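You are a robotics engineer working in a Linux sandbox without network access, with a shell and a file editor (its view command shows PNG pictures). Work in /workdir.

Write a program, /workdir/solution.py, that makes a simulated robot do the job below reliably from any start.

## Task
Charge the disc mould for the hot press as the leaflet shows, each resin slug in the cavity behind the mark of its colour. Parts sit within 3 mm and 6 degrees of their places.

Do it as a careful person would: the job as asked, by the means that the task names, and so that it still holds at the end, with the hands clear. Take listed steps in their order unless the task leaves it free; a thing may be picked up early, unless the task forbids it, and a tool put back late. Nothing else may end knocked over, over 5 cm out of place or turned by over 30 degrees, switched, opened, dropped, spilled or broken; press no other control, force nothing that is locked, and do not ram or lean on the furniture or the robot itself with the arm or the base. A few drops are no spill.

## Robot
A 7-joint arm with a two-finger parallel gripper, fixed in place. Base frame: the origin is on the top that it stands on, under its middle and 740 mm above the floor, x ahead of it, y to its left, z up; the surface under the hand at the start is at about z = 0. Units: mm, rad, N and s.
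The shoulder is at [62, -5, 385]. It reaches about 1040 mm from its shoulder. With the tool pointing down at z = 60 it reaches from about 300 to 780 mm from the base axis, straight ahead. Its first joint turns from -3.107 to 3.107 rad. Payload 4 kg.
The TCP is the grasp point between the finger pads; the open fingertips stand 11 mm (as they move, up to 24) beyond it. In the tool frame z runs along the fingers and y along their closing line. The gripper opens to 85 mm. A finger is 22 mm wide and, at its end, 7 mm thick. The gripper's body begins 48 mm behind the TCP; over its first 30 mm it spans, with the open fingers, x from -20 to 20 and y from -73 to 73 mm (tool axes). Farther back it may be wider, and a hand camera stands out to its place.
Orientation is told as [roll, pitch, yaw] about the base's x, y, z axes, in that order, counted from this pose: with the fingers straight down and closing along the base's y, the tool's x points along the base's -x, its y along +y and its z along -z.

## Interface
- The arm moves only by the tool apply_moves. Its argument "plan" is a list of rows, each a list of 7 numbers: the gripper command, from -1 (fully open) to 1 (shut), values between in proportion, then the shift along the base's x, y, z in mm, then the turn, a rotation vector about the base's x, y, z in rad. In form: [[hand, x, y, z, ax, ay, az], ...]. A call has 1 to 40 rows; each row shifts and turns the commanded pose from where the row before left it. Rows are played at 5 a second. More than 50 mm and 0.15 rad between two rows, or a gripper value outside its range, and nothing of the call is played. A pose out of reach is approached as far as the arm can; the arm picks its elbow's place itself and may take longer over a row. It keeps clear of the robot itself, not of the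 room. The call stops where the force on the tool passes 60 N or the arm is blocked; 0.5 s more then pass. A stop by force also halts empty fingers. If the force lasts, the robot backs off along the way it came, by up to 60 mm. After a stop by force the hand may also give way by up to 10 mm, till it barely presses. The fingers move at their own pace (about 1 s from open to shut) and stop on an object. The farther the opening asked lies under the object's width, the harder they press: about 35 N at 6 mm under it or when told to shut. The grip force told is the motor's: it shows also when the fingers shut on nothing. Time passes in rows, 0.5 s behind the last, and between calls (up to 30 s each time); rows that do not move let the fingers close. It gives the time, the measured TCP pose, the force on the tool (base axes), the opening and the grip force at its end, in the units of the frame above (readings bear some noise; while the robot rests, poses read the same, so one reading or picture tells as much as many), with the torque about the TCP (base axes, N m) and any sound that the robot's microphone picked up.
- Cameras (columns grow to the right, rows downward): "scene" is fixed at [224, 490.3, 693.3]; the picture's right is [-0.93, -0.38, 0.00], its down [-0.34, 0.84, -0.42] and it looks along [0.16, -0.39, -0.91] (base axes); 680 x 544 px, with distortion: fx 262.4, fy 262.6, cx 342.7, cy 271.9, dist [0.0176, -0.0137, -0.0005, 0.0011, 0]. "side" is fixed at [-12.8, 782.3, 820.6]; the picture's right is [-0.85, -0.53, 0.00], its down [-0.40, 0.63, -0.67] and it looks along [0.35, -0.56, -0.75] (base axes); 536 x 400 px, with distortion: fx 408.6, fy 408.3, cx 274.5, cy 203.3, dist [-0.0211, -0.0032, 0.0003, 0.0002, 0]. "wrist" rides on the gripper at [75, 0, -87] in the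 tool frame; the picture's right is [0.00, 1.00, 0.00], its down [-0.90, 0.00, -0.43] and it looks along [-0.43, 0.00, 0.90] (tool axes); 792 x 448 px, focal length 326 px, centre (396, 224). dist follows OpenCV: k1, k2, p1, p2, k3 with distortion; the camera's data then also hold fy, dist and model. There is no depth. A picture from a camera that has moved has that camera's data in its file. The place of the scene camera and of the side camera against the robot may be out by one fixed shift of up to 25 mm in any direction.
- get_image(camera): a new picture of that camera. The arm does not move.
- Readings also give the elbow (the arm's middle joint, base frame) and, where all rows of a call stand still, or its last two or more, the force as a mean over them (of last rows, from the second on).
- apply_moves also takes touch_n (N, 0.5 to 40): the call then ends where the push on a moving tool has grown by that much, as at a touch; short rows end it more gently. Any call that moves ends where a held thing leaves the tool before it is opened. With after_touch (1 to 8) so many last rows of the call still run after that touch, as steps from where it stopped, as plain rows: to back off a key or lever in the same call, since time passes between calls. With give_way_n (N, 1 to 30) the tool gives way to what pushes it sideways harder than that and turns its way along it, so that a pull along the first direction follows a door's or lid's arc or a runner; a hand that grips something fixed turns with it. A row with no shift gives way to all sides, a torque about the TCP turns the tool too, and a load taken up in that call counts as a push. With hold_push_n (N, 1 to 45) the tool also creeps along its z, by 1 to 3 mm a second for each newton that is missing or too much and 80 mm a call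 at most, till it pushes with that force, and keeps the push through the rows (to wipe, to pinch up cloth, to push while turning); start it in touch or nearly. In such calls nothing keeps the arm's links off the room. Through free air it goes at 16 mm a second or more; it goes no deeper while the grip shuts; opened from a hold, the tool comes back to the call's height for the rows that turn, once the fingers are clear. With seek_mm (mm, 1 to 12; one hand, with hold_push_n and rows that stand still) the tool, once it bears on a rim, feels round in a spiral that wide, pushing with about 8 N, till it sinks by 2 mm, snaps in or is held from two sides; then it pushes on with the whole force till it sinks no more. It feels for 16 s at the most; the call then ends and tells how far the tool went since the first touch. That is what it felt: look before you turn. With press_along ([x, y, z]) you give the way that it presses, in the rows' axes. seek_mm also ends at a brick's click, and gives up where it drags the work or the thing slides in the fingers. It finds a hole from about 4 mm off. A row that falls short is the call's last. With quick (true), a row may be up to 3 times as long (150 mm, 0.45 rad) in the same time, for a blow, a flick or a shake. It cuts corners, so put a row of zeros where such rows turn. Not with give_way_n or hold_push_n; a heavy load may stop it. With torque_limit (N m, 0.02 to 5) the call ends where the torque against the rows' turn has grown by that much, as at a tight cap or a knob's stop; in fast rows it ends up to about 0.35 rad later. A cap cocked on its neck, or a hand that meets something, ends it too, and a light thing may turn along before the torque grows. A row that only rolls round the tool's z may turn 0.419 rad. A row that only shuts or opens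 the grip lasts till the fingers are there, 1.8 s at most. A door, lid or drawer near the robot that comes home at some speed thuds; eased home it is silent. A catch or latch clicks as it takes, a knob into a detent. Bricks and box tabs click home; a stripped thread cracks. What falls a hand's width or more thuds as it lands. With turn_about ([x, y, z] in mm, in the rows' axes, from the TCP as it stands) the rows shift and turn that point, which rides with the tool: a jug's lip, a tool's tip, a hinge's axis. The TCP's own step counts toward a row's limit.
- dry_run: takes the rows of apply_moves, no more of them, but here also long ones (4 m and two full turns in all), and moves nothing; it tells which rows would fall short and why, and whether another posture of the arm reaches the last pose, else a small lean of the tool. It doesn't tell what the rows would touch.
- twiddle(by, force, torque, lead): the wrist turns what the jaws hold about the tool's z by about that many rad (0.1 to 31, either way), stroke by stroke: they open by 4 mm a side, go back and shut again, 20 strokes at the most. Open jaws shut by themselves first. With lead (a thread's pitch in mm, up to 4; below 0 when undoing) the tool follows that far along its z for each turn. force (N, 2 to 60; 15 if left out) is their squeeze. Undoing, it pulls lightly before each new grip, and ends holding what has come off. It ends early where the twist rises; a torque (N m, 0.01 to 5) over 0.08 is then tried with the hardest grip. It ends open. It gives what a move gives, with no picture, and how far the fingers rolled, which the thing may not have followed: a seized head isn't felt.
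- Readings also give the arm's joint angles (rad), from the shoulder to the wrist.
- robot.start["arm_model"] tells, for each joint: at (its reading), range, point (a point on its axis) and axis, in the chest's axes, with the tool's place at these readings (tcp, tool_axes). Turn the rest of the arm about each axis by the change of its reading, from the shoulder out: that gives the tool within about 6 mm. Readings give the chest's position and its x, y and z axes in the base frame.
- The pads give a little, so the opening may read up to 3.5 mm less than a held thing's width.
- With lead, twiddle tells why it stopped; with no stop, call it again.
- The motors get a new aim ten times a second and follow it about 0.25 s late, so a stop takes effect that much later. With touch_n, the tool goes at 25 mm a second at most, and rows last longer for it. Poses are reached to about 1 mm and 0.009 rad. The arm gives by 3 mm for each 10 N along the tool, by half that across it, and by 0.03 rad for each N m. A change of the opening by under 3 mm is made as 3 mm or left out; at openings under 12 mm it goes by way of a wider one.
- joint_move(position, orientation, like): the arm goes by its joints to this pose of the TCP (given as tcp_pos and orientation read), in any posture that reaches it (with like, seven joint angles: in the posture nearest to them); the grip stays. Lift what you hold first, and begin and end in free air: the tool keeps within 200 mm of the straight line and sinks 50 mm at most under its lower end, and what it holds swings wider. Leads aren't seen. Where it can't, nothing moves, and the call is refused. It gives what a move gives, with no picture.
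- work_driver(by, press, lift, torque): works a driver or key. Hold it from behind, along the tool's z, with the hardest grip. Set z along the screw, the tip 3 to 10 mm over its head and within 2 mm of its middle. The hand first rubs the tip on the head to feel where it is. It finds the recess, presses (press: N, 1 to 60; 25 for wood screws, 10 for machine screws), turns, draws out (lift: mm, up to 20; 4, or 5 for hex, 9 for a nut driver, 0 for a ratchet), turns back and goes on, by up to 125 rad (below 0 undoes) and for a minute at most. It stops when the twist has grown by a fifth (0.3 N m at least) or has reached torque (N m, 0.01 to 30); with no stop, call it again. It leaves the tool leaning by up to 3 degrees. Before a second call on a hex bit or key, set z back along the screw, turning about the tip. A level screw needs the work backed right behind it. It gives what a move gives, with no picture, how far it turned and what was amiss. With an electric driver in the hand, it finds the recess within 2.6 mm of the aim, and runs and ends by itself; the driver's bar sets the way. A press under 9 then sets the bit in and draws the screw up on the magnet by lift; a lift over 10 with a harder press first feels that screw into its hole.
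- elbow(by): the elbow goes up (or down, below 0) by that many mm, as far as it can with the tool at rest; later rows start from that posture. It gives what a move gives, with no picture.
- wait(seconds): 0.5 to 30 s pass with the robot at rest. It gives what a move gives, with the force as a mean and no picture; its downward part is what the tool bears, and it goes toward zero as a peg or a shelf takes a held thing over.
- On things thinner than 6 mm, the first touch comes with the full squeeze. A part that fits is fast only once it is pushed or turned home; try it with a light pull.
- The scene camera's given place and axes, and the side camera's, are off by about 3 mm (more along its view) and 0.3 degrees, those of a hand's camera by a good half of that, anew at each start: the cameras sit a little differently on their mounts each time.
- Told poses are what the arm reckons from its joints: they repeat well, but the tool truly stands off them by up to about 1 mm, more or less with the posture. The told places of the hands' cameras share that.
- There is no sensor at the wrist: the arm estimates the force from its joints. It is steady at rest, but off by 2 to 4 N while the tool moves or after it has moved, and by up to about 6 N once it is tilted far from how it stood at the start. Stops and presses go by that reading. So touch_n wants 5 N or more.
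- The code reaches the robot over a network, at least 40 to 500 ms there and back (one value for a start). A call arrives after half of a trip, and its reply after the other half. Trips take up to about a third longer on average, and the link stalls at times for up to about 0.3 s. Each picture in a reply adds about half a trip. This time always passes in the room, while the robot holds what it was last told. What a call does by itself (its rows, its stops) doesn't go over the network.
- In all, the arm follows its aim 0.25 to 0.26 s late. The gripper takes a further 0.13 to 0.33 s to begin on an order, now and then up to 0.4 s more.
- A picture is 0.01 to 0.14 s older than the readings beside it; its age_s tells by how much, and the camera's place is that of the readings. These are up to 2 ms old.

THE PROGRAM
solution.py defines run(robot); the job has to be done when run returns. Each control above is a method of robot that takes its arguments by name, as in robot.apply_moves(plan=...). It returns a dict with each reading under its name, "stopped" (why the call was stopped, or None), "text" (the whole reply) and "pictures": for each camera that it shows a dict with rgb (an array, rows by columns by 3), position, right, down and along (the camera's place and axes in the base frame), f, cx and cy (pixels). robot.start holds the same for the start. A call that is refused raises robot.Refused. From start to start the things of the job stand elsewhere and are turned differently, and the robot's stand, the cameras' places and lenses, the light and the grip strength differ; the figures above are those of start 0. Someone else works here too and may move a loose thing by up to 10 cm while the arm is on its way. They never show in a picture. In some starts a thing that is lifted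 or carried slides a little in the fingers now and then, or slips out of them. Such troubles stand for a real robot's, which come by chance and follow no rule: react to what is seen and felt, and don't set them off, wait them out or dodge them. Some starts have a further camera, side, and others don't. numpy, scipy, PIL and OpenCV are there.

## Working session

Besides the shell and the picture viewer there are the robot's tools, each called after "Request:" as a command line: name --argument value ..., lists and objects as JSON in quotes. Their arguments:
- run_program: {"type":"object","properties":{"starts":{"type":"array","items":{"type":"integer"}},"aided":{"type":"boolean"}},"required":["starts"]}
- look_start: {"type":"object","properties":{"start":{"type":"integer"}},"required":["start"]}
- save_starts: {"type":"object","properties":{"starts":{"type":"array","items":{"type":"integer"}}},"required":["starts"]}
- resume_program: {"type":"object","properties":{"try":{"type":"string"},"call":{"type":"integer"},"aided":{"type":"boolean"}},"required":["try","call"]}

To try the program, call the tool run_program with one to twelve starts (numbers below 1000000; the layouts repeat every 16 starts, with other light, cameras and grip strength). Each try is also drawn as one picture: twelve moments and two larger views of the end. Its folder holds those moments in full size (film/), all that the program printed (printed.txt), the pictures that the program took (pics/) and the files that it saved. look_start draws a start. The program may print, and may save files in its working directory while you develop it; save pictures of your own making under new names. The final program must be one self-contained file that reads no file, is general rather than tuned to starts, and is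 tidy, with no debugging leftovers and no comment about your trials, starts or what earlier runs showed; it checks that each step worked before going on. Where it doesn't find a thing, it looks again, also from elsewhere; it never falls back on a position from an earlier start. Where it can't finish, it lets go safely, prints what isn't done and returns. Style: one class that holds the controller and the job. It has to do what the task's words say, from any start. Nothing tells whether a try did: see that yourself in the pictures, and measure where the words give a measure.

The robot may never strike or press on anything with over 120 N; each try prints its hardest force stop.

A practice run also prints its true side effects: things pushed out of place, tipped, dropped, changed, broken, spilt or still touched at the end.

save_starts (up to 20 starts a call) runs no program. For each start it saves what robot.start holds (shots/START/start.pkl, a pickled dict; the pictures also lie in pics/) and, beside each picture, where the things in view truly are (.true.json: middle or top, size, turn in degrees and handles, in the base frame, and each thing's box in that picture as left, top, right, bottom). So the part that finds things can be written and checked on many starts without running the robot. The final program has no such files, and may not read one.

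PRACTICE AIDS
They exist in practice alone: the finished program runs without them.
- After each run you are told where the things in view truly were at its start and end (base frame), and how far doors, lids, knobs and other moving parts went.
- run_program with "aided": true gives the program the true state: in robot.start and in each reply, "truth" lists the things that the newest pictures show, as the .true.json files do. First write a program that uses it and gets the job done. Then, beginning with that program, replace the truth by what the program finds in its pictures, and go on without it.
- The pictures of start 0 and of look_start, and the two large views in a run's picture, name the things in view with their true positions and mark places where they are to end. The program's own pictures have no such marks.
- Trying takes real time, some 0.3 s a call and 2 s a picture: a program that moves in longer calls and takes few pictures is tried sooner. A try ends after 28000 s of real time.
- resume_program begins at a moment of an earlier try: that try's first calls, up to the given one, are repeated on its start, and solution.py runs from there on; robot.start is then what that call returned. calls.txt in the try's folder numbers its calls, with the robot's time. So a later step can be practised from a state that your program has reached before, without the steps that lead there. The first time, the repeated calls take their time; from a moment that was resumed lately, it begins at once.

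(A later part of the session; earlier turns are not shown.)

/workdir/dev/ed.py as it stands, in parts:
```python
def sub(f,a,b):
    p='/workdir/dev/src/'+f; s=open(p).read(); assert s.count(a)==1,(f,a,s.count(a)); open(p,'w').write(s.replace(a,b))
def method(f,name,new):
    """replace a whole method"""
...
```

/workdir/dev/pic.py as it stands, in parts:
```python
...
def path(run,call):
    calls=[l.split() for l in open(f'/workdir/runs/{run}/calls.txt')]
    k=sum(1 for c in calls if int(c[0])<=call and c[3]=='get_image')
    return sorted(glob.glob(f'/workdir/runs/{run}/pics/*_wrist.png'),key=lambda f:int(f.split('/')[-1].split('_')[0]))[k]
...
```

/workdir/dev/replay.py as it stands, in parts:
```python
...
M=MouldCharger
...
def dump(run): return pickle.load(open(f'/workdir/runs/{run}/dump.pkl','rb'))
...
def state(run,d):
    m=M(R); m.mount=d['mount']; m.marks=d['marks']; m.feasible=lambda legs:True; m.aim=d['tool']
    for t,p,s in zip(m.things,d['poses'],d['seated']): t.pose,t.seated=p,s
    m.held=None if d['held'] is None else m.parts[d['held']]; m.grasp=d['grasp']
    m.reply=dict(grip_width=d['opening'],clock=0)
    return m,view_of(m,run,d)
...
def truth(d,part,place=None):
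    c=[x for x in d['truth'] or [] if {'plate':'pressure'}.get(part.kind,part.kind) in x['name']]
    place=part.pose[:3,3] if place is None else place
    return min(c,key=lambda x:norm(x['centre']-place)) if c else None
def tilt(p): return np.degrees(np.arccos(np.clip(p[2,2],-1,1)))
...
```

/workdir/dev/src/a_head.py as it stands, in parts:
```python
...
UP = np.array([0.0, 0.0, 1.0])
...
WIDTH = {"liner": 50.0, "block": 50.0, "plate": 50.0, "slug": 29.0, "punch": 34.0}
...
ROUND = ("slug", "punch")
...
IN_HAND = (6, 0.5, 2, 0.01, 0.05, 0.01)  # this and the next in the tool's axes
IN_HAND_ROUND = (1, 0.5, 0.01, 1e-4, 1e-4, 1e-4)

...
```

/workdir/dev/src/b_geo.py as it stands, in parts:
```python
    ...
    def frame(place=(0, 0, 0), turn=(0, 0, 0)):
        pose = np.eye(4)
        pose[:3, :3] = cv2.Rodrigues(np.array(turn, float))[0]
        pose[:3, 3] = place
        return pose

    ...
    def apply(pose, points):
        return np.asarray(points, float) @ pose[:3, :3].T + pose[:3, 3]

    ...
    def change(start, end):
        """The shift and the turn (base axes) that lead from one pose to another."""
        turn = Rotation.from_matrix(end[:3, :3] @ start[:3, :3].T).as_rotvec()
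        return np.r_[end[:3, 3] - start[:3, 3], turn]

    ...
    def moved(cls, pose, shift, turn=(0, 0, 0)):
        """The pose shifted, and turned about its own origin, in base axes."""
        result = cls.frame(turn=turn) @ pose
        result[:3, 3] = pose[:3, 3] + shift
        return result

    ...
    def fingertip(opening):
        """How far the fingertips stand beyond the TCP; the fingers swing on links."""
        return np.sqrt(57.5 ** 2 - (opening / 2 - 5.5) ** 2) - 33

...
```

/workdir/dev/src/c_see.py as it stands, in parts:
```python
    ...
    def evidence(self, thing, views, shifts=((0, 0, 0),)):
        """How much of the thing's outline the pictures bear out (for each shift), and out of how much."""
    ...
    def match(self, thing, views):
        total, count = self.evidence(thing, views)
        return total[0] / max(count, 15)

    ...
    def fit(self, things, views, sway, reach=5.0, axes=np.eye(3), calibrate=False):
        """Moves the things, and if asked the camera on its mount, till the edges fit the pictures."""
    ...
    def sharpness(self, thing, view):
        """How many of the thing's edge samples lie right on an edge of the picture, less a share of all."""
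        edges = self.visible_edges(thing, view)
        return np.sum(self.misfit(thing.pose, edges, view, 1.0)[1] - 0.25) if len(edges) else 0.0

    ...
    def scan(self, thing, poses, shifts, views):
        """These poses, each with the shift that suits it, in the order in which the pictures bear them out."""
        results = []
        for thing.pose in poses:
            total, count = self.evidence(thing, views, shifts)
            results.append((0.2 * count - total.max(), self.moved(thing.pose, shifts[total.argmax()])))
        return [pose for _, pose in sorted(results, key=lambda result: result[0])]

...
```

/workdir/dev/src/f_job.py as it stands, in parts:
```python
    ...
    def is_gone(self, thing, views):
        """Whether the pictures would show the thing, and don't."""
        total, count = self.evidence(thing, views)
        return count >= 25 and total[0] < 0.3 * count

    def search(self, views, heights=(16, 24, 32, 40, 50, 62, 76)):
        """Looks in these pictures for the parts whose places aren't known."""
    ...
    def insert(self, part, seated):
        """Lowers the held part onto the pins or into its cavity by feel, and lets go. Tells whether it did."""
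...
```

```bash
cd /workdir; cat dev/src/f_job.py dev/src/z_debug.py; cat dev/build.sh
```

```text
    # ------------------------------------------------------------------ keeping track

    def find_mould(self):
        """Finds the mould and what stands about, and calibrates the camera on them."""
        flats = [(part, RACK_HEIGHT + HEIGHT[part.kind])
                 for part in (self.block, self.parts[-1], self.parts[0]) if not part.tries]
        flats += [(self.bolster, BOLSTER_HEIGHT), (self.tray, 8), (self.rack, 8)]
        for height in (0, 40, 80):
            views = self.survey(height)
            for thing, top in flats:
                if thing.pose is None:
                    self.find_flat(thing, views, [top], LEVEL)
                    self.fit([known for known, _ in flats if known.pose is not None], views, LEVEL, calibrate=True)
            if self.bolster.pose is None:
                continue
            self.marks = self.marks or self.read_marks(views)
            if self.marks:
                if self.leaflet.pose is None:
                    self.find_leaflet(views)
                self.restack()
                self.search(views, (16, 24, 32, 40))
                if self.follow_mould(self.parts[0], self.inspect(self.bolster.pose[:3, 3], 170)):
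                    return
        raise RuntimeError("the bolster and its marks were not found")

    def restack(self):
        """Lets the parts that are in the mould follow it."""
        for part in self.parts:
            if part.seated:
                part.pose = None if self.bolster.pose is None else self.seat(part)

    def follow_mould(self, part, views):
        """Brings the mould's pose up to date from what guides this part; tells whether it is still there."""
        guide = self.block if part.kind in ROUND else self.bolster
        before, offset = guide.pose, inv(guide.pose) @ self.bolster.pose
        self.fit([guide], views, LEVEL, 4)
        self.note("mould", self.change(before, guide.pose), self.evidence(guide, views), guide)
        self.bolster.pose = None if self.is_gone(guide, views) else guide.pose @ offset
        self.restack()
        return self.bolster.pose is not None

    def is_gone(self, thing, views):
        """Whether the pictures would show the thing, and don't."""
        total, count = self.evidence(thing, views)
        return count >= 25 and total[0] < 0.3 * count

    def search(self, views, heights=(16, 24, 32, 40, 50, 62, 76)):
        """Looks in these pictures for the parts whose places aren't known."""
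        for part in self.parts:
            if part.pose is None and part.kind not in ROUND:
                self.find_flat(part, views, HEIGHT[part.kind] + np.array([0, 10, 20, 32, 48, 68, 90]), ANYHOW)
                part.sway = ANYHOW
                self.note("searched", part)
        if any(part.pose is None and part.kind in ROUND for part in self.parts):
            self.find_round(views, heights)
            self.note("searched", [part for part in self.parts if part.kind in ROUND and not part.seated])

    def refresh(self, views):
        """Brings the loose parts that these pictures show up to date, and looks for those that are gone."""
        for part in self.parts:
            if part.pose is not None and not part.seated and self.evidence(part, views)[1] >= 25:
                self.fit([part], views, part.sway, 4)
                if self.is_gone(part, views):
                    self.note("GONE", part, self.evidence(part, views))
                    part.pose = None
        self.search(views)

    def is_seated(self, part, views):
        """Whether the pictures show the part in its place in the mould."""
        seat = part.pose = self.seat(part)
        if part.kind == "slug":
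            spots = self.apply(seat, list(product((-3, 0, 3), (-3, 0, 3), [part.top])))
            colour = self.colour(spots, views, self.present(part, self.block, self.parts[0]))
            self.note("seated?", part, colour)
            return self.looks_like(part, colour)
        self.fit([part], views, (3, 3, 3, 0.02, 0.02, 0.03), 3)
        error = self.change(seat, part.pose)
        self.note("seated?", part, error, self.match(part, views), self.own_colour(part, views))
        return (self.match(part, views) > 0.45 and norm(error[:3]) < 2.8 and norm(error[3:5]) < 0.06
                and self.looks_like(part, self.own_colour(part, views)))

    def check_seat(self, part):
        """Looks whether a part that is seen nowhere else is in its place."""
        part.pose = None
        views = self.inspect(self.seat(part)[:3, 3])
        if self.follow_mould(part, views):
            part.seated = self.is_seated(part, views)
            part.pose = self.seat(part) if part.seated else None
            if not part.seated:
                self.search(views)

    def locate(self, part, setbacks):
        """Looks closely where the part was last seen, and everywhere if it isn't near there.
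        Tells whether it has been seen well enough to be taken."""
        place, part.fell_at = part.fell_at if part.pose is None else part.pose[:3, 3], None
        if place is not None:
            views = self.inspect(place, 130 + 25 * setbacks)
            if part.kind in ROUND and part.pose is not None:
                part.pose = None
                self.adopt(self.identify(place, views), [part])
            self.refresh(views)
            self.note("located", part)
            if part.pose is not None:
                return norm((part.pose[:3, 3] - place)[:2]) < 45
        self.note("not near", part)
        self.search(self.survey(40 * setbacks))
        if part.pose is None and part.tries:
            self.check_seat(part)
        return False

    # ------------------------------------------------------------------ handling

    def holding(self):
        """Whether the part is still between the fingers."""
        part = self.held
        if part and not -8 < self.reply["grip_width"] - WIDTH[part.kind] < 4:
            self.note("LOST", part, self.reply["grip_width"])
            place, part.pose, self.held = part.pose[:3, 3], None, None
            part.fell_at = place * (1, 1, 0) + (self.ground(place)[0] + part.top) * UP
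            self.open_to(WIDTH[part.kind] + 9)
            self.rise(max(0, 130 - self.aim[2, 3]))
        return self.held is not None

    def pick(self, part, plan):
        """Takes a part up, following it by sight till the fingers are nearly round it."""
        pick, way, planned, views = plan.pick, self.retreat(plan.pick), part.pose, []
        self.command = 1 - (WIDTH[part.kind] + 16) / 42.5
        if not self.travel(self.moved(pick, HOVER * way)):
            return False
        for height in (HOVER, 36):
            self.move([self.moved(pick, height * way)], 20)
            views.append(self.look())
            self.refresh(views if not self.is_gone(part, views[-1:]) else views[-1:])
            self.note("approach", part, part.pose is not None and self.match(part, views))
            if part.pose is not None and part.kind in ROUND:
                pick = self.moved(plan.pick, part.pose[:3, 3] - planned[:3, 3])
            elif part.pose is not None:
                pick = part.pose @ inv(planned) @ plan.pick
            if (part.pose is None or norm(self.change(plan.pick, pick) * (1, 1, 1, 60, 60, 60)) > 8
                    or self.clearance(pick, WIDTH[part.kind] + 16, self.present(part)) < -1.5):
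                self.rise(HOVER - height)
                return False
        arrived = self.move([self.moved(pick, 30 * way)]) and self.move([pick], 5, touch_n=10)
        if not arrived and norm(self.tool[:3, 3] - pick[:3, 3]) > 3:
            self.move([self.moved(self.aim, HOVER * way)], 15)
            return False
        self.open_to(0)
        self.note("gripped", self.reply["grip_width"], self.reply["grip_force"], self.change(pick, self.tool), self.reply["ft_force"])
        self.held, self.grasp = part, inv(self.tool) @ part.pose
        if self.holding():
            self.rise(HOVER)
        return self.holding()

    def measure_grasp(self, view):
        """Finds how the held part lies in the fingers, where it may have slid down or swung about the pads."""
        part, believed, axes = self.held, self.held.pose, self.tool[:3, :3]
        if part.kind in ROUND:
            swings, shifts = np.arange(-24, 25) / 20, np.arange(-1, 8.1, 0.5)[:, None] * -UP
        else:
            swings = np.arange(-24, 25) / 40
            shifts = np.array([x * believed[:3, 0] - z * UP for x in np.arange(-18, 19, 1.5) for z in range(-4, 12)])
        sway = IN_HAND_ROUND if part.kind in ROUND else IN_HAND
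        self.fit([part], [view], sway, 1.5, axes)
        best, score = part.pose, 1.2 * self.sharpness(part, view) + 3
        self.note("kept", score, self.match(part, [view]))
        pads = self.tool @ self.frame((self.fingertip(WIDTH[part.kind]) - 4) * UP)
        poses = [pads @ self.frame(turn=(0, swing, 0)) @ inv(pads) @ believed for swing in swings]
        for part.pose in self.scan(part, poses, shifts, [view])[:6]:
            self.fit([part], [view], sway, 1.5, axes)
            if self.sharpness(part, view) > score:
                best, score = part.pose, self.sharpness(part, view)
        part.pose, self.grasp = best, inv(self.tool) @ best
        self.note("in hand", part, (self.change(believed, best).reshape(2, 3) @ axes).ravel(), score, self.match(part, [view]))

    def take_aim(self, with_mould):
        """Looks at the held part and, if asked, at the mould; tells whether they are still there."""
        view = self.look() if self.holding() else None
        if not self.holding():
            return False
        self.measure_grasp(view)
        return not with_mould or self.follow_mould(self.held, [view])

    def tool_for(self, goal):
        """The tool pose that puts the held part at a goal; a round part may spin as it likes."""
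        if self.held.kind in ROUND:
            spin = inv(goal) @ self.held.pose
            goal = goal @ self.frame(turn=np.arctan2(spin[1, 0] - spin[0, 1], spin[0, 0] + spin[1, 1]) * UP)
        elif goal[:3, 0] @ self.held.pose[:3, 0] < 0:
            goal = goal @ self.frame(turn=np.pi * UP)
        return goal @ inv(self.grasp)

    def release(self):
        part, self.held = self.held, None
        self.open_to(WIDTH[part.kind] + 9)
        self.move([self.moved(self.aim, 20 * UP)], 8)
        self.rise(HOVER - 20)

    def seating(self, part):
        """The tool's pose with the held part in its place, spun as little as the room allows, or None."""
        seat = self.seat(part)
        turns = np.radians(np.arange(-45, 46, 15) if part.kind in ROUND else [0])
        poses = [seat @ self.frame(turn=turn * UP) @ inv(seat) @ self.tool_for(seat) for turn in turns]
        costs = [4 * abs(turn) + self.strain(pose) + self.rate_place(part, pose, True)[0] for turn, pose in zip(turns, poses)]
        return poses[np.argmin(costs)] if min(costs) < np.inf else None

    def peeks(self, part, pose):
        """Poses beside this one from which the camera sees the held part against the bare top and the
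        mould next to it; past a plate it should see the nearer pin."""
        along, across = self.bolster.pose[:3, :2].T
        if part.kind in ROUND:
            offsets = [side * across for side in (-95, -70, 80)]
        else:
            eye = self.apply(pose, CAMERA_PLACE)
            sight = eye + pose[:3, 2] * (2 * BOLSTER_HEIGHT - eye[2]) / pose[2, 2]
            shift = PINS[1] * np.sign(along @ pose[:3, 0]) - along @ (sight - self.bolster.pose[:3, 3])
            offsets = [share * shift * along + side * across for share in (1, 0.5, 0) for side in (-70, 70)]
        return [aside for aside in (self.moved(pose, offset) for offset in offsets) if self.strain(aside) < np.inf]

    def line_up(self, part, seated, height):
        """Brings the held part to a height right over its place by sight; gives the pose that seats it, or None."""
        above, measured = self.above(part, seated, True), None
        for _ in range(6):
            if measured is None:
                for pose in self.peeks(part, above) + [above]:
                    if self.travel(pose) or not self.holding():
                        break
                if not self.take_aim(part.kind in ROUND or pose is not above):
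                    return None
                measured = self.grasp
            seated = self.seating(part)
            if seated is None:
                self.note("no room")
                return None
            above = self.above(part, seated, True)
            error = self.change(self.tool, self.moved(seated, height * UP))
            self.note("align", error, self.reply["ft_force"])
            if norm(error[:2]) < 0.8 and abs(error[2]) < 1.5 and norm(error[3:]) < 0.015:
                break
            if not (self.travel(self.moved(seated, height * UP)) and self.take_aim(part.kind in ROUND)):
                return None
            if part.kind in ROUND and norm(self.change(measured, self.grasp) * (1, 1, 1, 20, 20, 20)) > 3:
                measured = None
                self.rise(30)
        return self.seating(part)

    def slide(self, level, **options):
        """Takes the TCP straight up or down to a level, giving way to whatever guides the held part."""
        self.move([self.moved(self.aim, (level - self.aim[2, 3]) * UP)], 3, give_way_n=4, **options)
        self.aim = self.tool

    def insert(self, part, seated):
        """Lowers the held part onto the pins or into its cavity by feel, and lets go. Tells whether it did."""
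        mouth = (SEAT["block"] + HEIGHT["block"] if part.kind in ROUND else PIN_HEIGHT) - SEAT[part.kind]
        for attempt, nudge in enumerate(NUDGES):
            seated = self.line_up(part, seated, mouth + 9)
            if seated is None:
                return False
            height, level = self.letting_go(part, seated, True), seated[2, 3]
            # The liner is too thin to stay level in the fingers if it rubs; once on the pins it slides home by itself.
            enough = mouth - 15 if part.kind == "liner" else height + 3
            self.move([self.moved(seated, self.bolster.pose[:3, :2] @ nudge + (mouth + 4) * UP)])
            for push in (10, 14, 18):
                before = self.tool[2, 3]
                self.slide(level + (height or -3), touch_n=push)
                if not self.holding():
                    return False
                self.note("lowered", height, self.change(seated, self.tool), self.reply["ft_force"], self.reply["torque"])
                if self.tool[2, 3] < level + enough:
                    self.release()
                    return True
                if self.tool[2, 3] > before - 2:
                    break
            self.slide(level + mouth + 9)
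            self.rise(30)
            if not self.holding():
                return False
        return False

    def set_down(self, pose):
        """Takes the tool towards a pose, from above and by feel, and lets go when the held part stands."""
        lowest = self.apply(pose @ self.grasp, self.held.skin)[:, 2].min()
        self.travel(self.moved(pose, (HOVER - min(lowest - 10, 0)) * UP))
        if self.holding():
            self.move([self.moved(self.aim, (pose[2, 3] - 3 - self.aim[2, 3]) * UP)], 4, touch_n=7)
        if self.holding():
            self.note("set down", self.held, self.change(pose, self.tool))
            self.held.sway = ANYHOW
            self.release()

    # ------------------------------------------------------------------ the job

    def transfer(self, part, plan):
        """Carries a plan out; a part that won't go to its goal is put back."""
        part.tries.append(plan.choice)
        if not self.pick(part, plan):
            return
        self.taken_at = self.moved(self.aim, -HOVER * UP)
        if plan.final:
            if self.insert(part, plan.place):
                self.check_seat(part)
        elif self.travel(self.above(part, plan.place, False)) and self.take_aim(False):
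            self.set_down(self.tool_for(plan.goal))
        if self.holding():
            self.note("PUT BACK", part)
            self.set_down(self.taken_at)

    def install(self, part):
        """Works on a part till it is in its place, as long as there is hope for it."""
        rounds = setbacks = 0
        while not part.seated and rounds < 16 and setbacks < 3:
            if self.bolster.pose is None:
                self.find_mould()
            seen = self.locate(part, setbacks)
            plan = self.choose(part) if seen else None
            if plan:
                self.transfer(part, plan)
            elif seen: self.note("no plan", part)
            rounds, setbacks = rounds + 1, 0 if plan else setbacks + (seen or part.pose is None)

    def charge(self):
        try:
            for kind in NAME:
                for part in [part for part in self.parts if part.kind == kind] * 2:
                    self.install(part)
                if not all(part.seated for part in self.parts if part.kind == kind):
                    raise RuntimeError(f"a {NAME[kind]} could not be put in its place")
            print("The mould is charged.")
        except (RuntimeError, self.robot.Refused) as why:
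            if self.holding():
                self.set_down(self.taken_at)
            print(f"Stopped: {why}. Not in place: " + ", ".join(NAME[part.kind] for part in self.parts if not part.seated))
        self.rise(max(0, 250 - self.aim[2, 3]))


def run(robot):
    MouldCharger(robot).charge()


def _fmt(a):
    if isinstance(a, Item):
        if a.pose is None: return a.kind + ' LOST'
        R = a.pose[:3, :3]
        return '%s%s@%s y%.1f t%.1f' % (a.kind, '' if a.cavity is None else a.cavity, _fmt(a.pose[:3, 3]), np.degrees(np.arctan2(R[1, 0], R[0, 0])), np.degrees(np.arccos(np.clip(R[2, 2], -1, 1))))
    if isinstance(a, np.ndarray) and a.shape == (4, 4):
        return 'T%s tilt %.0f' % (_fmt(a[:3, 3]), np.degrees(np.arctan2(-a[0, 2], -a[2, 2])))
    if isinstance(a, (np.ndarray, list, tuple)): return '[' + ' '.join(_fmt(x) for x in a) + ']'
    if isinstance(a, (float, np.floating)): return '%.3f' % a if abs(a) < 0.1 else '%.2f' % a if abs(a) < 10 else '%.1f' % a
    return str(a)
_LOG, _DUMP, _N, _TRUTH, _TRUE = [], [], [0], [None], [None]
_FAKE = dict(slide=0.7, drop=())
def _note(self, *a):
    if a[0] == 'in hand' and _TRUTH[0]:
        c = [x for x in _TRUTH[0] if {'plate': 'pressure'}.get(a[1].kind, a[1].kind) in x['name']]
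        if c:
            x = min(c, key=lambda x: norm(x['centre'] - a[1].pose[:3, 3]))
            a += ('| err', a[1].pose[:3, 3] - x['centre'], 'tilt', x['tilt'])
    _LOG.append('%6.1f #%d ' % (self.reply.get('clock', 0), _N[0]) + ' '.join(_fmt(x) for x in a))
MouldCharger.note = _note
_look, _pick = MouldCharger.look, MouldCharger.pick
def _spy_look(self):
    import sys
    view = _look(self)
    _DUMP.append(dict(call=_N[0], caller=sys._getframe(1).f_code.co_name, tool=self.tool, mount=self.mount, opening=self.reply['grip_width'],
                      held=None if self.held is None else [p is self.held for p in self.parts].index(True), grasp=self.grasp, true=_TRUE[0],
                      poses=[t.pose for t in self.things], seated=[t.seated for t in self.things], marks=self.marks, truth=_TRUTH[0],
                      told=view.told, f=view.f, centre=view.centre))
    return view
MouldCharger.look = _spy_look
_RNG = np.random.default_rng(5)
def _fake_pick(self, part, plan):
    nominal, _TRUE[0] = inv(plan.pick) @ part.pose, None
    if plan.final and _RNG.random() < _FAKE['slide']:
        for _ in range(20):
            pads = plan.pick @ self.frame((self.fingertip(WIDTH[part.kind]) - 6) * UP)
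            swing = _RNG.uniform(-1, 1) * (0.7 if part.kind in ROUND else 0.3) * (_RNG.random() < 0.75)
            off = self.moved(pads @ self.frame(turn=(0, swing, 0)) @ inv(pads) @ plan.pick, _RNG.uniform(0, 2.5 if part.kind in ROUND else 5) * UP)
            if self.rate_pick(part, off)[0] + self.strain(off) < 6:
                ok = _pick(self, part, Item(**dict(vars(plan), pick=off)))
                if ok:
                    _TRUE[0], self.grasp = self.grasp, nominal
                    self.note('FAKE slide', swing, self.change(nominal, _TRUE[0]))
                return ok
    ok = _pick(self, part, plan)
    _TRUE[0] = self.grasp
    return ok
MouldCharger.pick = _fake_pick
class _Spy:
    def __init__(self, r): self._r = r; self.start = r.start; self.Refused = r.Refused
    def __getattr__(self, k):
        f = getattr(self._r, k)
        def g(**kw):
            _N[0] += 1
            r = f(**kw)
            if k == 'get_image': _TRUTH[0] = r.get('truth')
            if 'sound' in r or 'heard' in r.get('text', ''): _LOG.append('   sound #%d %s' % (_N[0], r.get('sound') or r['text'][-150:]))
            return r
        return g
def run(robot):
    import traceback, time, pickle
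    global _RNG
    _RNG = np.random.default_rng(int(abs(sum(robot.start['tcp_pos'])) * 10))
    m = MouldCharger(_Spy(robot))
    try: m.charge()
    except Exception: _LOG.append(traceback.format_exc()); print(_LOG[-1][-300:])
    open('log.txt', 'w').write('\n'.join(_LOG) + '\n')
    pickle.dump(_DUMP, open('dump.pkl', 'wb'))
    print('clock', m.reply['clock'], 'calls', _N[0], 'cpu %.0f' % time.process_time())
cd /workdir/dev/src; cat a_head.py b_geo.py c_see.py d_move.py e_plan.py f_job.py z_debug.py > /workdir/solution.py; python -m py_compile /workdir/solution.py
```

```bash
cd /workdir; cat dev/replay.py dev/inhand.py dev/ed.py dev/pic.py dev/w.sh dev/ev.sh; ls runs | tail -30
```

```text
import sys,pickle,time,glob,numpy as np,cv2
sys.path.insert(0,'/workdir/dev')
exec(open('/workdir/solution.py').read())
from pic import path,grid
M=MouldCharger
np.set_printoptions(precision=2,suppress=True,linewidth=200)
class R: start=dict(tcp_pos=[400,300,300],orientation=[0,0,3.1],arm_model=dict(point=[[62,-5,0]]),**{'chest position':[0,0,385]},grip_width=85)
def dump(run): return pickle.load(open(f'/workdir/runs/{run}/dump.pkl','rb'))
def view_of(m,run,d):
    m.tool=d['tool']; T=d['told']
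    pic=dict(rgb=cv2.imread(path(run,d['call']))[:,:,::-1],right=T[:3,0],down=T[:3,1],along=T[:3,2],position=T[:3,3],f=d['f'],cx=d['centre'][0],cy=d['centre'][1])
    v=m.make_view(pic,d['opening']); v.rgb=pic['rgb']; return v
def state(run,d):
    m=M(R); m.mount=d['mount']; m.marks=d['marks']; m.feasible=lambda legs:True; m.aim=d['tool']
    for t,p,s in zip(m.things,d['poses'],d['seated']): t.pose,t.seated=p,s
    m.held=None if d['held'] is None else m.parts[d['held']]; m.grasp=d['grasp']
    m.reply=dict(grip_width=d['opening'],clock=0)
    return m,view_of(m,run,d)
def at(run,call): return [d for d in dump(run) if d['call']==call][0]
def truth(d,part,place=None):
    c=[x for x in d['truth'] or [] if {'plate':'pressure'}.get(part.kind,part.kind) in x['name']]
    place=part.pose[:3,3] if place is None else place
    return min(c,key=lambda x:norm(x['centre']-place)) if c else None
def tilt(p): return np.degrees(np.arccos(np.clip(p[2,2],-1,1)))
def overlay(m,v,things,centre=None,h=70,k=3):
    im=cv2.resize(np.ascontiguousarray(v.rgb[:,:,::-1]),None,fx=k,fy=k,interpolation=cv2.INTER_CUBIC)
    for t in things:
        for p in m.trace(t.pose,m.visible_edges(t,v),v)[1]: cv2.circle(im,(int(round((p[0]+.5)*k-.5)),int(round((p[1]+.5)*k-.5))),1,(255,0,255),-1)
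    if centre is None: return im
    u=np.clip(m.project(v,np.array(centre,float)),0,(792,448)).astype(int)*k
    return cv2.copyMakeBorder(im,*[h*k]*4,0)[u[1]:u[1]+2*h*k,u[0]:u[0]+2*h*k]
import sys; sys.path.insert(0,'/workdir/dev')
from replay import *
rng=np.random.default_rng(1)
def rel(m,T,P):
    c=M.change(T,P); ax=m.tool[:3,:3]
    sw=np.arctan2(*(ax.T@P[:3,2])[[0,2]]*(1,-1))-np.arctan2(*(ax.T@T[:3,2])[[0,2]]*(1,-1))
    return np.r_[c[:3]@ax,(sw+np.pi)%(2*np.pi)-np.pi]
res={}
for run in sys.argv[1:]:
  for d in dump(run):
    if d['held'] is None: continue
    m,v=state(run,d); p=m.held; T=d['tool']@d['true']; x=truth(d,p,T[:3,3])
    if x is None or norm(x['centre']-T[:3,3])>2.6 or abs(x['tilt']-tilt(T))>4: 
        print('skip',run,d['call'],p.kind,x and x['centre']-T[:3,3],x and x['tilt'],round(tilt(T))); continue
    pads=m.tool@M.frame((M.fingertip(WIDTH[p.kind])-rng.uniform(2,6))*UP)
    for mode in ('same','slid','swung'):
        s=0 if mode=='same' else rng.uniform(3,6); w=rng.uniform(-1,1)*(0.7 if p.kind in ROUND else .35) if mode=='swung' else 0
        B=pads@M.frame(turn=(0,-w,0))@inv(pads)@M.moved(T,s*UP)
        p.pose=B; m.grasp=inv(m.tool)@B; m.measure_grasp(v); e=rel(m,T,p.pose)
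        res.setdefault((p.kind,mode),[]).append(e)
        if norm(e[:3])>2.6 or abs(e[3])>.13: print(run,d['call'],p.kind,mode,'s%.1f w%.2f'%(s,w),e,'match %.2f'%m.match(p,[v]),'view tilt %.0f'%np.degrees(np.arccos(abs(T[:3,2]@v.told[:3,2]))))
for k,e in sorted(res.items()): e=np.array(e); print(k,len(e),'mean',e.mean(0),'p90',np.percentile(abs(e),90,axis=0))
def sub(f,a,b):
    p='/workdir/dev/src/'+f; s=open(p).read(); assert s.count(a)==1,(f,a,s.count(a)); open(p,'w').write(s.replace(a,b))
def method(f,name,new):
    """replace a whole method"""
    import re
    p='/workdir/dev/src/'+f; s=open(p).read()
    m=re.search(r'(    @\w+(\(.*\))?\n)*    def '+name+r'\(.*?(?=\n\n    (def |@|# ---)|\n\n\ndef |\Z)',s,re.S) if False else None
    lines=s.split('\n'); i=[k for k,l in enumerate(lines) if l.startswith('    def '+name+'(')]; assert len(i)==1,name
    a=i[0]
    while lines[a-1].startswith('    @'): a-=1
    b=i[0]+1
    while b<len(lines) and (lines[b].startswith('     ') or not lines[b].strip()): b+=1
    while not lines[b-1].strip(): b-=1
    lines[a:b]=new.strip('\n').split('\n') if new else []
    if not new: del lines[a]
    open(p,'w').write('\n'.join(lines))
import cv2,glob,json,numpy as np
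def path(run,call):
    calls=[l.split() for l in open(f'/workdir/runs/{run}/calls.txt')]
    k=sum(1 for c in calls if int(c[0])<=call and c[3]=='get_image')
    return sorted(glob.glob(f'/workdir/runs/{run}/pics/*_wrist.png'),key=lambda f:int(f.split('/')[-1].split('_')[0]))[k]
def pic(run,call): return cv2.imread(path(run,call))
def crop(run,call,p,h=60,k=3):
    f=path(run,call); j=json.load(open(f[:-3]+'json')); im=cv2.copyMakeBorder(cv2.imread(f),*[h]*4,0)
    l=np.array([j['right'],j['down'],j['along']])@(np.array(p,float)-j['position'])
    u,v=np.clip((j['f']*l[:2]/l[2]+[j['cx'],j['cy']]).astype(int),0,(792,448))
    return cv2.resize(im[v:v+2*h,u:u+2*h],None,fx=k,fy=k,interpolation=cv2.INTER_CUBIC)
def grid(ims,n,k=1,out='/tmp/a.png'):
    ims=list(ims)+[ims[0]*0]*(-len(ims)%n)
    cv2.imwrite(out,cv2.resize(np.vstack([np.hstack(ims[i:i+n]) for i in range(0,len(ims),n)]),None,fx=k,fy=k,interpolation=cv2.INTER_AREA))
# usage: w.sh RUN_START t0 t1 [width]
grep -v " - " /workdir/runs/$1/log.txt | awk -v a=$2 -v b=$3 '$1>=a && $1<=b' | sed 's/stopped in row/row/; s/the force on the tool changed by as much as was asked; the commanded pose now lies on the row.s line, as far along as the tool got/TOUCH/; s/; the commanded pose is now the measured one//' | cut -c1-${4:-150}
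# usage: ev.sh RUN : events
for d in /workdir/runs/$1_start*; do echo "== $(basename $d)"; grep -v " - " $d/log.txt | grep -E "${2:-LOST [a-z]|GONE|poor|PUT|no [a-z]|not near|plan .* False|missed|refused|Trace|Error|File}" | sed 's/stopped in row/row/' | cut -c1-${3:-130} | head -${4:-14}; done
007_start21
007_start22
007_start23
008_start24
008_start25
008_start26
008_start27
008_start28
008_start29
008_start30
008_start31
009_start32
009_start33
009_start46
010_start32
010_start33
010_start34
010_start41
011_start34
012_start32
012_start33
012_start34
012_start35
012_start36
012_start37
013_start34
014_start33
014_start35
014_start36
014_start42
```

```bash
cd /workdir; sh dev/build.sh; time python dev/inhand.py 014_start33 014_start36 014_start42 2>&1 | cut -c1-150 | tail -90
```

```text
skip 014_start33 133 block [-1.25  0.7  -9.3 ] 2 0
skip 014_start33 136 block [-0.67  1.02 -9.58] 0 2
014_start33 169 slug swung s4.5 w0.67 [-0.19 -0.04 -5.75  0.67] match 0.61 view tilt 9
014_start33 195 slug swung s4.6 w-0.31 [ 0.69 -0.49 -2.5   0.04] match 0.94 view tilt 13
014_start33 317 slug slid s5.5 w0.00 [-0.26 -0.27 -3.55  0.15] match 0.62 view tilt 58
014_start33 372 slug slid s5.6 w0.00 [ 0.55 -0.05 -3.23  0.3 ] match 0.83 view tilt 1
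014_start33 372 slug swung s5.6 w-0.04 [ 0.52 -0.02 -3.28  0.31] match 0.82 view tilt 1
014_start33 398 slug slid s3.0 w0.00 [-0.02  0.83 -2.97  0.05] match 0.88 view tilt 18
014_start33 398 slug swung s4.9 w0.31 [ 0.19  0.8  -3.39  0.06] match 0.84 view tilt 18
014_start33 401 slug slid s3.8 w0.00 [ 0.63  0.59 -2.71  0.15] match 0.64 view tilt 18
014_start33 401 slug swung s3.6 w0.20 [ 1.23  0.59 -3.51  0.2 ] match 0.63 view tilt 18
014_start33 433 punch slid s5.9 w0.00 [ 1.8  -0.39 -5.89  0.  ] match 0.62 view tilt 34
014_start33 468 punch slid s5.8 w0.00 [ 1.82  0.13 -5.76  0.  ] match 0.66 view tilt 41
014_start33 471 punch slid s3.7 w0.00 [ 0.81  0.17 -3.55 -0.  ] match 0.65 view tilt 41
014_start33 538 punch slid s3.0 w0.00 [ 1.24  0.16 -0.96  0.15] match 0.75 view tilt 64
014_start33 538 punch swung s3.8 w-0.11 [ 0.37  0.16 -2.63 -0.11] match 0.56 view tilt 64
014_start36 327 punch slid s4.1 w0.00 [-3.22  0.39  3.36  0.05] match 0.70 view tilt 76
014_start36 327 punch swung s4.1 w0.01 [-3.29  0.39  3.4   0.06] match 0.70 view tilt 76
014_start36 380 punch slid s4.3 w0.00 [ 0.5  -0.1   1.78 -0.15] match 0.95 view tilt 4
014_start36 380 punch swung s3.6 w0.57 [-1.25 -0.05 -2.56  0.22] match 0.99 view tilt 4
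skip 014_start36 419 punch [-0.77 -0.08 -1.74] 29 34
skip 014_start36 504 punch [ 0.01  0.14 -2.6 ] 1 1
014_start36 510 punch swung s3.2 w0.65 [-0.48  0.47  2.55 -0.05] match 0.77 view tilt 25
014_start36 545 punch slid s3.6 w0.00 [ 1.5   0.   -3.53 -0.  ] match 0.74 view tilt 19
skip 014_start36 548 punch [-0.08  1.5   2.16] 3 1
skip 014_start42 105 liner [-0.41 16.78 -0.2 ] 4 1
skip 014_start42 108 liner [-0.53 17.26 -1.1 ] 4 0
skip 014_start42 111 liner [-0.43 17.66 -1.1 ] 4 0
014_start42 178 slug slid s4.1 w0.00 [-0.13  0.81 -0.97  0.15] match 0.95 view tilt 3
014_start42 178 slug swung s3.3 w0.14 [-0.3   0.81 -0.64  0.14] match 0.95 view tilt 3
014_start42 240 slug slid s5.1 w0.00 [-0.43  0.46  2.14 -0.15] match 0.90 view tilt 5
014_start42 240 slug swung s3.5 w-0.16 [-0.74  0.32  2.85 -0.06] match 0.88 view tilt 5
014_start42 351 punch swung s5.4 w0.58 [ 0.81  0.19 -2.62  0.03] match 0.82 view tilt 26
014_start42 383 punch slid s5.1 w0.00 [ 0.76  0.47 -5.08 -0.  ] match 0.59 view tilt 34
014_start42 386 punch swung s4.9 w0.63 [ 0.24  0.15 -3.25 -0.02] match 0.65 view tilt 34
('block', 'same') 6 mean [ 0.68 -0.23 -0.38  0.  ] p90 [1.49 1.19 0.53 0.  ]
('block', 'slid') 6 mean [ 0.68 -0.23 -0.37  0.  ] p90 [1.49 1.2  0.53 0.  ]
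('block', 'swung') 6 mean [ 0.69 -0.24 -0.35  0.  ] p90 [1.49 1.21 0.53 0.  ]
('liner', 'same') 6 mean [ 0.17  0.02 -0.1   0.  ] p90 [0.49 0.68 0.61 0.  ]
('liner', 'slid') 6 mean [ 0.21  0.03 -0.07 -0.  ] p90 [0.49 0.68 0.62 0.  ]
('liner', 'swung') 6 mean [ 0.22  0.04 -0.05 -0.  ] p90 [0.49 0.68 0.63 0.  ]
('plate', 'same') 6 mean [0.33 0.42 0.15 0.  ] p90 [0.55 0.5  0.64 0.01]
('plate', 'slid') 6 mean [0.3  0.42 0.2  0.  ] p90 [1.16 0.47 0.61 0.01]
('plate', 'swung') 6 mean [0.27 0.42 0.21 0.  ] p90 [0.97 0.49 0.62 0.01]
('punch', 'same') 34 mean [-0.16  0.05 -0.12 -0.02] p90 [0.75 0.56 1.07 0.05]
('punch', 'slid') 34 mean [ 0.12  0.05 -0.85 -0.02] p90 [1.55 0.51 3.55 0.08]
('punch', 'swung') 34 mean [-0.23  0.06 -0.45  0.  ] p90 [0.77 0.52 2.6  0.07]
('slug', 'same') 30 mean [-0.24  0.16  0.09 -0.01] p90 [0.78 0.67 0.99 0.1 ]
('slug', 'slid') 30 mean [-0.18  0.17 -0.45 -0.  ] p90 [0.63 0.6  2.74 0.15]
('slug', 'swung') 30 mean [-0.19  0.17 -0.56  0.02] p90 [1.09 0.59 3.29 0.14]
real	0m29.773s
user	0m29.629s
sys	0m0.238s
```

```bash
cd /workdir; cat > dev/inhand2.py <<'EOF'
import sys; sys.path.insert(0,'/workdir/dev')
from replay import *
def rel(m,T,P):
    ax=m.tool[:3,:3]; top=m.held.top
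    sw=np.arctan2(*(ax.T@P[:3,2])[[0,2]]*(1,-1))-np.arctan2(*(ax.T@T[:3,2])[[0,2]]*(1,-1))
    e=(M.apply(P,(0,0,-top))-M.apply(T,(0,0,-top)))
    return np.r_[norm(np.cross(e,P[:3,2])),e@P[:3,2],(sw+np.pi)%(2*np.pi)-np.pi]
def grasp(self,view,sway,k,b,pen):
    part, believed, axes = self.held, self.held.pose, self.tool[:3, :3]
    swings, shifts = np.arange(-24, 25) / 20, np.arange(-1, 8.1, 0.5)[:, None] * -UP
    self.fit([part], [view], sway, 1.5, axes)
    best, score = part.pose, k * self.sharpness(part, view) + b
    pads = self.tool @ self.frame((self.fingertip(WIDTH[part.kind]) - 4) * UP)
    poses = [pads @ self.frame(turn=(0, swing, 0)) @ inv(pads) @ believed for swing in swings]
    cands=self.scan(part, poses, shifts, [view])[:6]+self.scan(part,[believed],shifts,[view])
    for i,part.pose in enumerate(cands):
        self.fit([part], [view], sway, 1.5, axes)
        s=self.sharpness(part, view)
        if i==6: s=s*pen[0]+pen[1]
        if s > score: best, score = part.pose, s
    part.pose=best
V={'old':((1,.5,.01,1e-4,1e-4,1e-4),1.2,3,(0,0)),
   'a':((1,.5,.01,1e-4,1e-4,1e-4),1.2,3,(1.2,2)),
   'b':((.3,.5,.01,1e-4,1e-4,1e-4),1.2,3,(1.2,2)),
   'c':((.15,.5,1,1e-4,1e-4,1e-4),1.2,3,(1.2,2)),
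   'd':((.15,.5,1,1e-4,1e-4,1e-4),1.1,2,(1.1,2)),
   'e':((.05,.5,1,1e-4,1e-4,1e-4),1.15,2,(1.15,2)),
   }
rng=np.random.default_rng(1)
res={}
for run in sys.argv[1:]:
  for d in dump(run):
    if d['held'] is None: continue
    m,v=state(run,d); p=m.held
    if p.kind not in ROUND: continue
    T=d['tool']@d['true']; x=truth(d,p,T[:3,3])
    if x is None or norm(x['centre']-T[:3,3])>2.6 or abs(x['tilt']-tilt(T))>4: continue
    pads=m.tool@M.frame((M.fingertip(WIDTH[p.kind])-rng.uniform(2,6))*UP)
    for mode in ('same','slid','swung'):
        s=0 if mode=='same' else rng.uniform(3,6); w=rng.uniform(-1,1)*0.7 if mode=='swung' else 0
        B=pads@M.frame(turn=(0,-w,0))@inv(pads)@M.moved(T,s*UP)
        for name,a in V.items():
            p.pose=B; m.grasp=inv(m.tool)@B; grasp(m,v,*a); e=rel(m,T,p.pose)
            res.setdefault((mode,name),[]).append(e)
for k,e in sorted(res.items()): e=np.abs(e); print(k,len(e),'mean',e.mean(0),'p90',np.percentile(e,90,axis=0),'bad',(e[:,0]>1.8).sum(),(e[:,2]>.12).sum())
EOF
time python dev/inhand2.py 014_start33 014_start36 014_start42 2>&1 | cut -c1-150 | tail -90
```

```text
('same', 'a') 64 mean [0.57 0.55 0.01] p90 [1.08 1.18 0.05] bad 0 0
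('same', 'b') 64 mean [0.63 0.6  0.02] p90 [1.35 1.14 0.05] bad 1 0
('same', 'c') 64 mean [0.54 0.73 0.02] p90 [1.11 1.65 0.05] bad 1 0
('same', 'd') 64 mean [0.71 0.75 0.03] p90 [1.45 1.65 0.05] bad 3 1
('same', 'e') 64 mean [0.64 0.79 0.02] p90 [1.37 1.64 0.05] bad 2 1
('same', 'old') 64 mean [0.64 0.44 0.02] p90 [1.2  1.05 0.05] bad 0 0
('slid', 'a') 64 mean [0.77 1.15 0.03] p90 [1.26 2.54 0.05] bad 4 2
('slid', 'b') 64 mean [0.73 0.95 0.03] p90 [1.17 1.98 0.05] bad 2 2
('slid', 'c') 64 mean [0.62 0.98 0.02] p90 [1.05 2.13 0.05] bad 3 2
('slid', 'd') 64 mean [0.71 1.   0.03] p90 [1.1  2.13 0.05] bad 4 2
('slid', 'e') 64 mean [0.65 1.01 0.03] p90 [1.1  2.13 0.05] bad 4 2
('slid', 'old') 64 mean [1.04 1.4  0.05] p90 [1.77 2.84 0.1 ] bad 6 4
('swung', 'a') 64 mean [0.85 1.02 0.05] p90 [1.65 2.02 0.08] bad 5 4
('swung', 'b') 64 mean [0.83 1.01 0.05] p90 [1.54 2.03 0.09] bad 5 5
('swung', 'c') 64 mean [0.85 1.03 0.06] p90 [1.91 1.97 0.11] bad 7 6
('swung', 'd') 64 mean [0.85 1.02 0.06] p90 [1.91 1.97 0.11] bad 7 6
('swung', 'e') 64 mean [0.83 1.05 0.06] p90 [1.62 2.01 0.1 ] bad 6 6
('swung', 'old') 64 mean [0.87 1.06 0.05] p90 [1.65 2.03 0.08] bad 5 3
real	1m49.384s
user	1m49.382s
sys	0m0.196s
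```

```bash
cd /workdir; cp -r dev/src dev/src_v14; cat > /tmp/e1.py <<'EOF'
import sys; sys.path.insert(0,'/workdir/dev')
from ed import *
sub('a_head.py','IN_HAND_ROUND = (1, 0.5,','IN_HAND_ROUND = (0.3, 0.5,')
method('f_job.py','measure_grasp','''
    def measure_grasp(self, view):
        """Finds how the held part lies in the fingers, where it may have slid down or swung about the pads."""
        part, believed, axes = self.held, self.held.pose, self.tool[:3, :3]
        if part.kind in ROUND:
            swings, shifts = np.arange(-24, 25) / 20, np.arange(-1, 8.1, 0.5)[:, None] * -UP
        else:
            swings = np.arange(-24, 25) / 40
            shifts = np.array([x * believed[:3, 0] - z * UP for x in np.arange(-18, 19, 1.5) for z in range(-4, 12)])
        pads = self.tool @ self.frame((self.fingertip(WIDTH[part.kind]) - 4) * UP)
        swung = [pads @ self.frame(turn=(0, swing, 0)) @ inv(pads) @ believed for swing in swings]
        guesses = [believed] + self.scan(part, [believed], shifts, [view]) + self.scan(part, swung, shifts, [view])[:6]
        rated = []
        for rank, part.pose in enumerate(guesses):
            self.fit([part], [view], IN_HAND_ROUND if part.kind in ROUND else IN_HAND, 1.5, axes)
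            score = self.sharpness(part, view)
            rated.append((score if rank > 1 else 1.2 * score + 3 - rank, part.pose))  # the simpler tale is the likelier
        part.pose = max(rated, key=lambda entry: entry[0])[1]
        self.grasp = inv(self.tool) @ part.pose
        self.note("in hand", part, (self.change(believed, part.pose).reshape(2, 3) @ axes).ravel(), [r[0] for r in rated[:3]], self.match(part, [view]))
''')
sub('c_see.py','''            total, count = self.evidence(thing, views, shifts)
            results''','''            total, count = self.evidence(thing, views, shifts)
            total -= 0.08 * norm(shifts, axis=1)
            results''')
method('f_job.py','refresh','''
    def refresh(self, views, place):
        """Brings the loose parts round a place up to date, and looks for those that are gone."""
        for part in self.parts:
            if part.pose is None or part.seated or norm(part.pose[:3, 3] - place) > 140 or self.evidence(part, views)[1] < 25:
                continue
            if part.kind not in ROUND:
                part.pose = self.scan(part, [part.pose], np.arange(-100, 101, 2)[:, None] * part.pose[:3, 0], views)[0]
            self.fit([part], views, part.sway, 4)
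            if self.is_gone(part, views):
                self.note("GONE", part, self.evidence(part, views))
                part.pose = None
        self.search(views)
''')
sub('f_job.py','''            self.refresh(views)
''','''            self.refresh(views, place)
''')
sub('f_job.py','self.refresh(views if not self.is_gone(part, views[-1:]) else views[-1:])','self.refresh(views[-1:] if self.is_gone(part, views[-1:]) else views, planned[:3, 3])')
EOF
python /tmp/e1.py; sh dev/build.sh; python dev/inhand.py 014_start33 014_start36 014_start42 2>&1 | cut -c1-150 | tail -15; grep -v " - " runs/014_start35/log.txt | cut -c1-170 | head -50
```

```text
('block', 'same') 6 mean [ 0.68 -0.23 -0.38  0.  ] p90 [1.49 1.19 0.53 0.  ]
('block', 'slid') 6 mean [ 0.7  -0.24 -0.39  0.  ] p90 [1.49 1.2  0.53 0.  ]
('block', 'swung') 6 mean [ 0.69 -0.24 -0.35  0.  ] p90 [1.49 1.21 0.53 0.  ]
('liner', 'same') 6 mean [ 0.17  0.02 -0.1   0.  ] p90 [0.49 0.68 0.61 0.  ]
('liner', 'slid') 6 mean [ 0.16  0.02 -0.1   0.  ] p90 [0.49 0.68 0.62 0.  ]
('liner', 'swung') 6 mean [ 0.22  0.04 -0.05 -0.  ] p90 [0.48 0.68 0.62 0.  ]
('plate', 'same') 6 mean [0.33 0.42 0.15 0.  ] p90 [0.55 0.5  0.64 0.01]
('plate', 'slid') 6 mean [0.46 0.42 0.17 0.  ] p90 [0.94 0.5  0.68 0.01]
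('plate', 'swung') 6 mean [0.27 0.42 0.21 0.  ] p90 [0.97 0.49 0.62 0.01]
('punch', 'same') 34 mean [-0.1   0.05 -0.13 -0.01] p90 [0.55 0.55 1.44 0.05]
('punch', 'slid') 34 mean [-0.07  0.05 -0.26 -0.01] p90 [0.42 0.56 1.77 0.05]
('punch', 'swung') 34 mean [-0.17  0.06 -0.4   0.01] p90 [1.12 0.51 2.56 0.07]
('slug', 'same') 30 mean [-0.06  0.17 -0.12 -0.  ] p90 [0.61 0.69 1.   0.06]
('slug', 'slid') 30 mean [-0.08  0.17 -0.29  0.  ] p90 [0.59 0.62 2.7  0.1 ]
('slug', 'swung') 30 mean [-0.14  0.19 -0.39  0.04] p90 [1.1  0.61 2.6  0.31]
   8.8 #2 swing [0.42 0.22 0.000 1.83 0.000 1.09 -0.42] [0.43 0.22 0.030 1.83 -0.010 1.09 -0.40] None
  44.6 #28 searched [slug0@[309.2 497.7 16.0] y0.0 t0.0 slug1@[309.3 629.7 16.0] y0.0 t0.0 slug2@[309.3 431.7 16.0] y0.0 t0.0 slug3@[324.3 581.8 16.0] y0.0 t0.0 punch0@[3
  86.2 #34 mould [-0.16 -0.006 -0.000 0.000 -0.000 0.002] [[406.6] 430] bolster@[330.1 250.5 19.0] y-89.9 t0.0
  94.3 #40 located liner@[228.0 -0.77 21.6] y90.1 t1.9
  94.3 #41 plan liner True 16.4 T[-11.1 0.000 14.2] tilt -40 [-0.92 263.6 35.8 0.44 0.53 -0.64] [1.04 533.5 34.2 -0.35 0.60 0.53]
 102.2 #45 approach liner@[228.3 -1.32 21.3] y89.8 t1.3 0.92
 105.3 #48 GONE punch0@[382.2 563.9 23.0] y0.0 t0.0 [[12.2] 67]
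 105.3 #48 searched [slug0@[309.5 498.6 16.0] y0.0 t0.0 slug1@[310.8 627.3 16.0] y-0.0 t0.0 slug2@[310.0 436.5 16.0] y0.0 t0.0 slug3@[322.9 577.0 16.0] y-0.0 t0.0 punch L
 105.3 #48 approach liner@[228.4 -1.61 21.6] y89.8 t0.6 0.92
 116.6 #51 gripped 50.0 31.8 [-0.53 -0.37 -0.31 0.006 0.002 -0.003] [-1.20 0.70 1.00]
 118.5 #52 FAKE slide 0.000 [1.02 -0.45 1.68 -0.001 0.006 -0.004]
 127.0 #55 kept 69.1 0.83
 127.0 #55 in hand liner@[259.8 316.0 126.0] y-89.9 t0.3 [0.012 0.47 2.79 0.003 0.004 -0.007] 69.1 0.83 | err [0.78 -2.03 -0.038] tilt 1
 127.0 #55 mould [-0.74 -0.61 0.000 -0.000 0.000 -0.006] [[42.1] 58] bolster@[329.2 249.9 19.0] y-90.2 t0.0
 127.0 #55 align [68.8 -66.6 -24.3 -0.002 -0.005 -0.012] [3.50 4.20 -1.10]
 130.9 #58 kept 68.3 0.81
 130.9 #58 in hand liner@[328.5 249.2 101.0] y-90.3 t0.2 [0.25 -0.083 0.21 -0.001 0.001 0.001] 68.3 0.81 | err [0.51 -1.82 -0.032] tilt 1
 130.9 #58 align [0.085 0.15 0.72 -0.001 0.003 -0.004] [0.20 2.30 -0.60]
 135.1 #60 stopped stopped in row 10: the force on the tool changed by as much as was asked; the commanded pose now lies on the row's line, as far along as the tool got [
 135.1 #60 lowered 18.4 [1.42 -0.15 56.3 -0.008 0.008 -0.001] [4.00 2.50 2.20] [-0.070 0.37 -0.21]
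 148.6 #69 mould [1.81 0.93 -0.001 -0.000 -0.000 0.011] [[203.5] 408] bolster@[330.3 250.2 19.0] y-89.9 t0.0
 148.6 #69 seated? liner@[333.3 251.8 21.2] y-89.5 t0.2 [1.15 0.64 1.18 -0.003 -0.002 -0.004] 0.23 [0.85 0.69 0.31]
 148.6 #69 searched liner LOST
 148.6 #69 searched [slug0@[309.5 498.6 16.0] y0.0 t0.0 slug1@[310.8 627.3 16.0] y-0.0 t0.0 slug2@[310.0 436.5 16.0] y0.0 t0.0 slug3@[322.9 577.0 16.0] y-0.0 t0.0 punch L
 148.6 #69 not near liner LOST
 200.2 #94 searched liner@[327.0 251.2 68.8] y87.5 t3.1
 200.2 #94 searched [slug0@[309.5 498.6 16.0] y0.0 t0.0 slug1@[310.8 627.3 16.0] y-0.0 t0.0 slug2@[310.0 436.5 16.0] y0.0 t0.0 slug3@[322.9 577.0 16.0] y-0.0 t0.0 punch0@
 229.5 #100 located liner@[327.8 250.0 71.2] y88.5 t5.1
 229.5 #101 plan liner True 5.60 T[-15.0 0.000 12.1] tilt -0 [0.85 390.0 82.0 -0.079 0.043 0.70] [0.77 380.5 32.1 -0.000 -0.000 0.81]
 237.3 #105 approach liner@[330.0 250.0 72.1] y89.8 t6.2 0.79
 240.3 #108 approach liner@[330.2 250.7 76.1] y90.0 t8.9 0.94
 246.1 #111 gripped 50.0 32.0 [-0.34 0.13 -0.047 0.005 -0.001 -0.002] [0.000 1.90 2.20]
 248.0 #112 FAKE slide 0.24 [0.62 0.30 -1.39 0.001 -0.24 -0.002]
 251.0 #115 kept -0.44 0.31
 251.0 #115 in hand liner@[261.8 250.2 129.4] y91.0 t13.6 [0.56 0.44 -1.06 -0.003 -0.24 -0.004] 40.5 0.98 | err [-0.16 0.19 -0.56] tilt 14
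 251.0 #115 mould [-2.21 -0.81 -0.000 -0.000 0.000 -0.014] [[62.8] 68] bolster@[329.9 250.4 19.0] y-90.1 t0.0
 251.0 #115 align [66.3 -3.58 -24.7 0.24 0.003 -0.032] [0.30 2.70 -0.50]
 254.6 #118 kept 47.3 0.96
 254.6 #118 in hand liner@[327.7 249.6 101.3] y89.0 t0.5 [-0.34 -0.11 -0.002 -0.003 0.006 -0.001] 47.3 0.96 | err [0.73 -0.40 -0.66] tilt 0
 254.6 #118 align [-0.053 0.14 0.25 -0.009 0.002 0.002] [0.40 1.40 -1.10]
 258.8 #120 stopped stopped in row 11: the force on the tool changed by as much as was asked; the commanded pose now lies on the row's line, as far along as the tool got 
 258.8 #120 lowered 9.11 [1.35 0.46 52.9 -0.009 -0.003 0.008] [2.20 4.50 1.00] [-0.52 0.20 0.070]
 271.4 #129 mould [2.39 0.77 -0.000 -0.000 -0.000 0.015] [[207.2] 406] bolster@[330.1 250.4 19.0] y-90.0 t0.0
 271.4 #129 seated? liner@[333.3 251.9 21.4] y-89.5 t0.4 [0.87 0.69 1.41 -0.007 0.002 -0.006] 0.23 [0.85 0.68 0.30]
 271.4 #129 searched liner LOST
 271.4 #129 not near liner LOST
 316.7 #154 searched liner@[326.9 251.5 68.5] y87.5 t3.2
 346.3 #160 located liner@[328.1 249.9 70.9] y88.6 t5.2
 346.3 #161 plan liner True 6.20 T[-13.3 0.000 13.4] tilt 8 [0.77 357.1 83.1 0.016 -0.062 0.79] [0.68 351.3 33.4 0.11 -0.086 0.90]
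 354.7 #165 approach liner@[329.8 250.7 72.7] y89.9 t7.5 0.81
```

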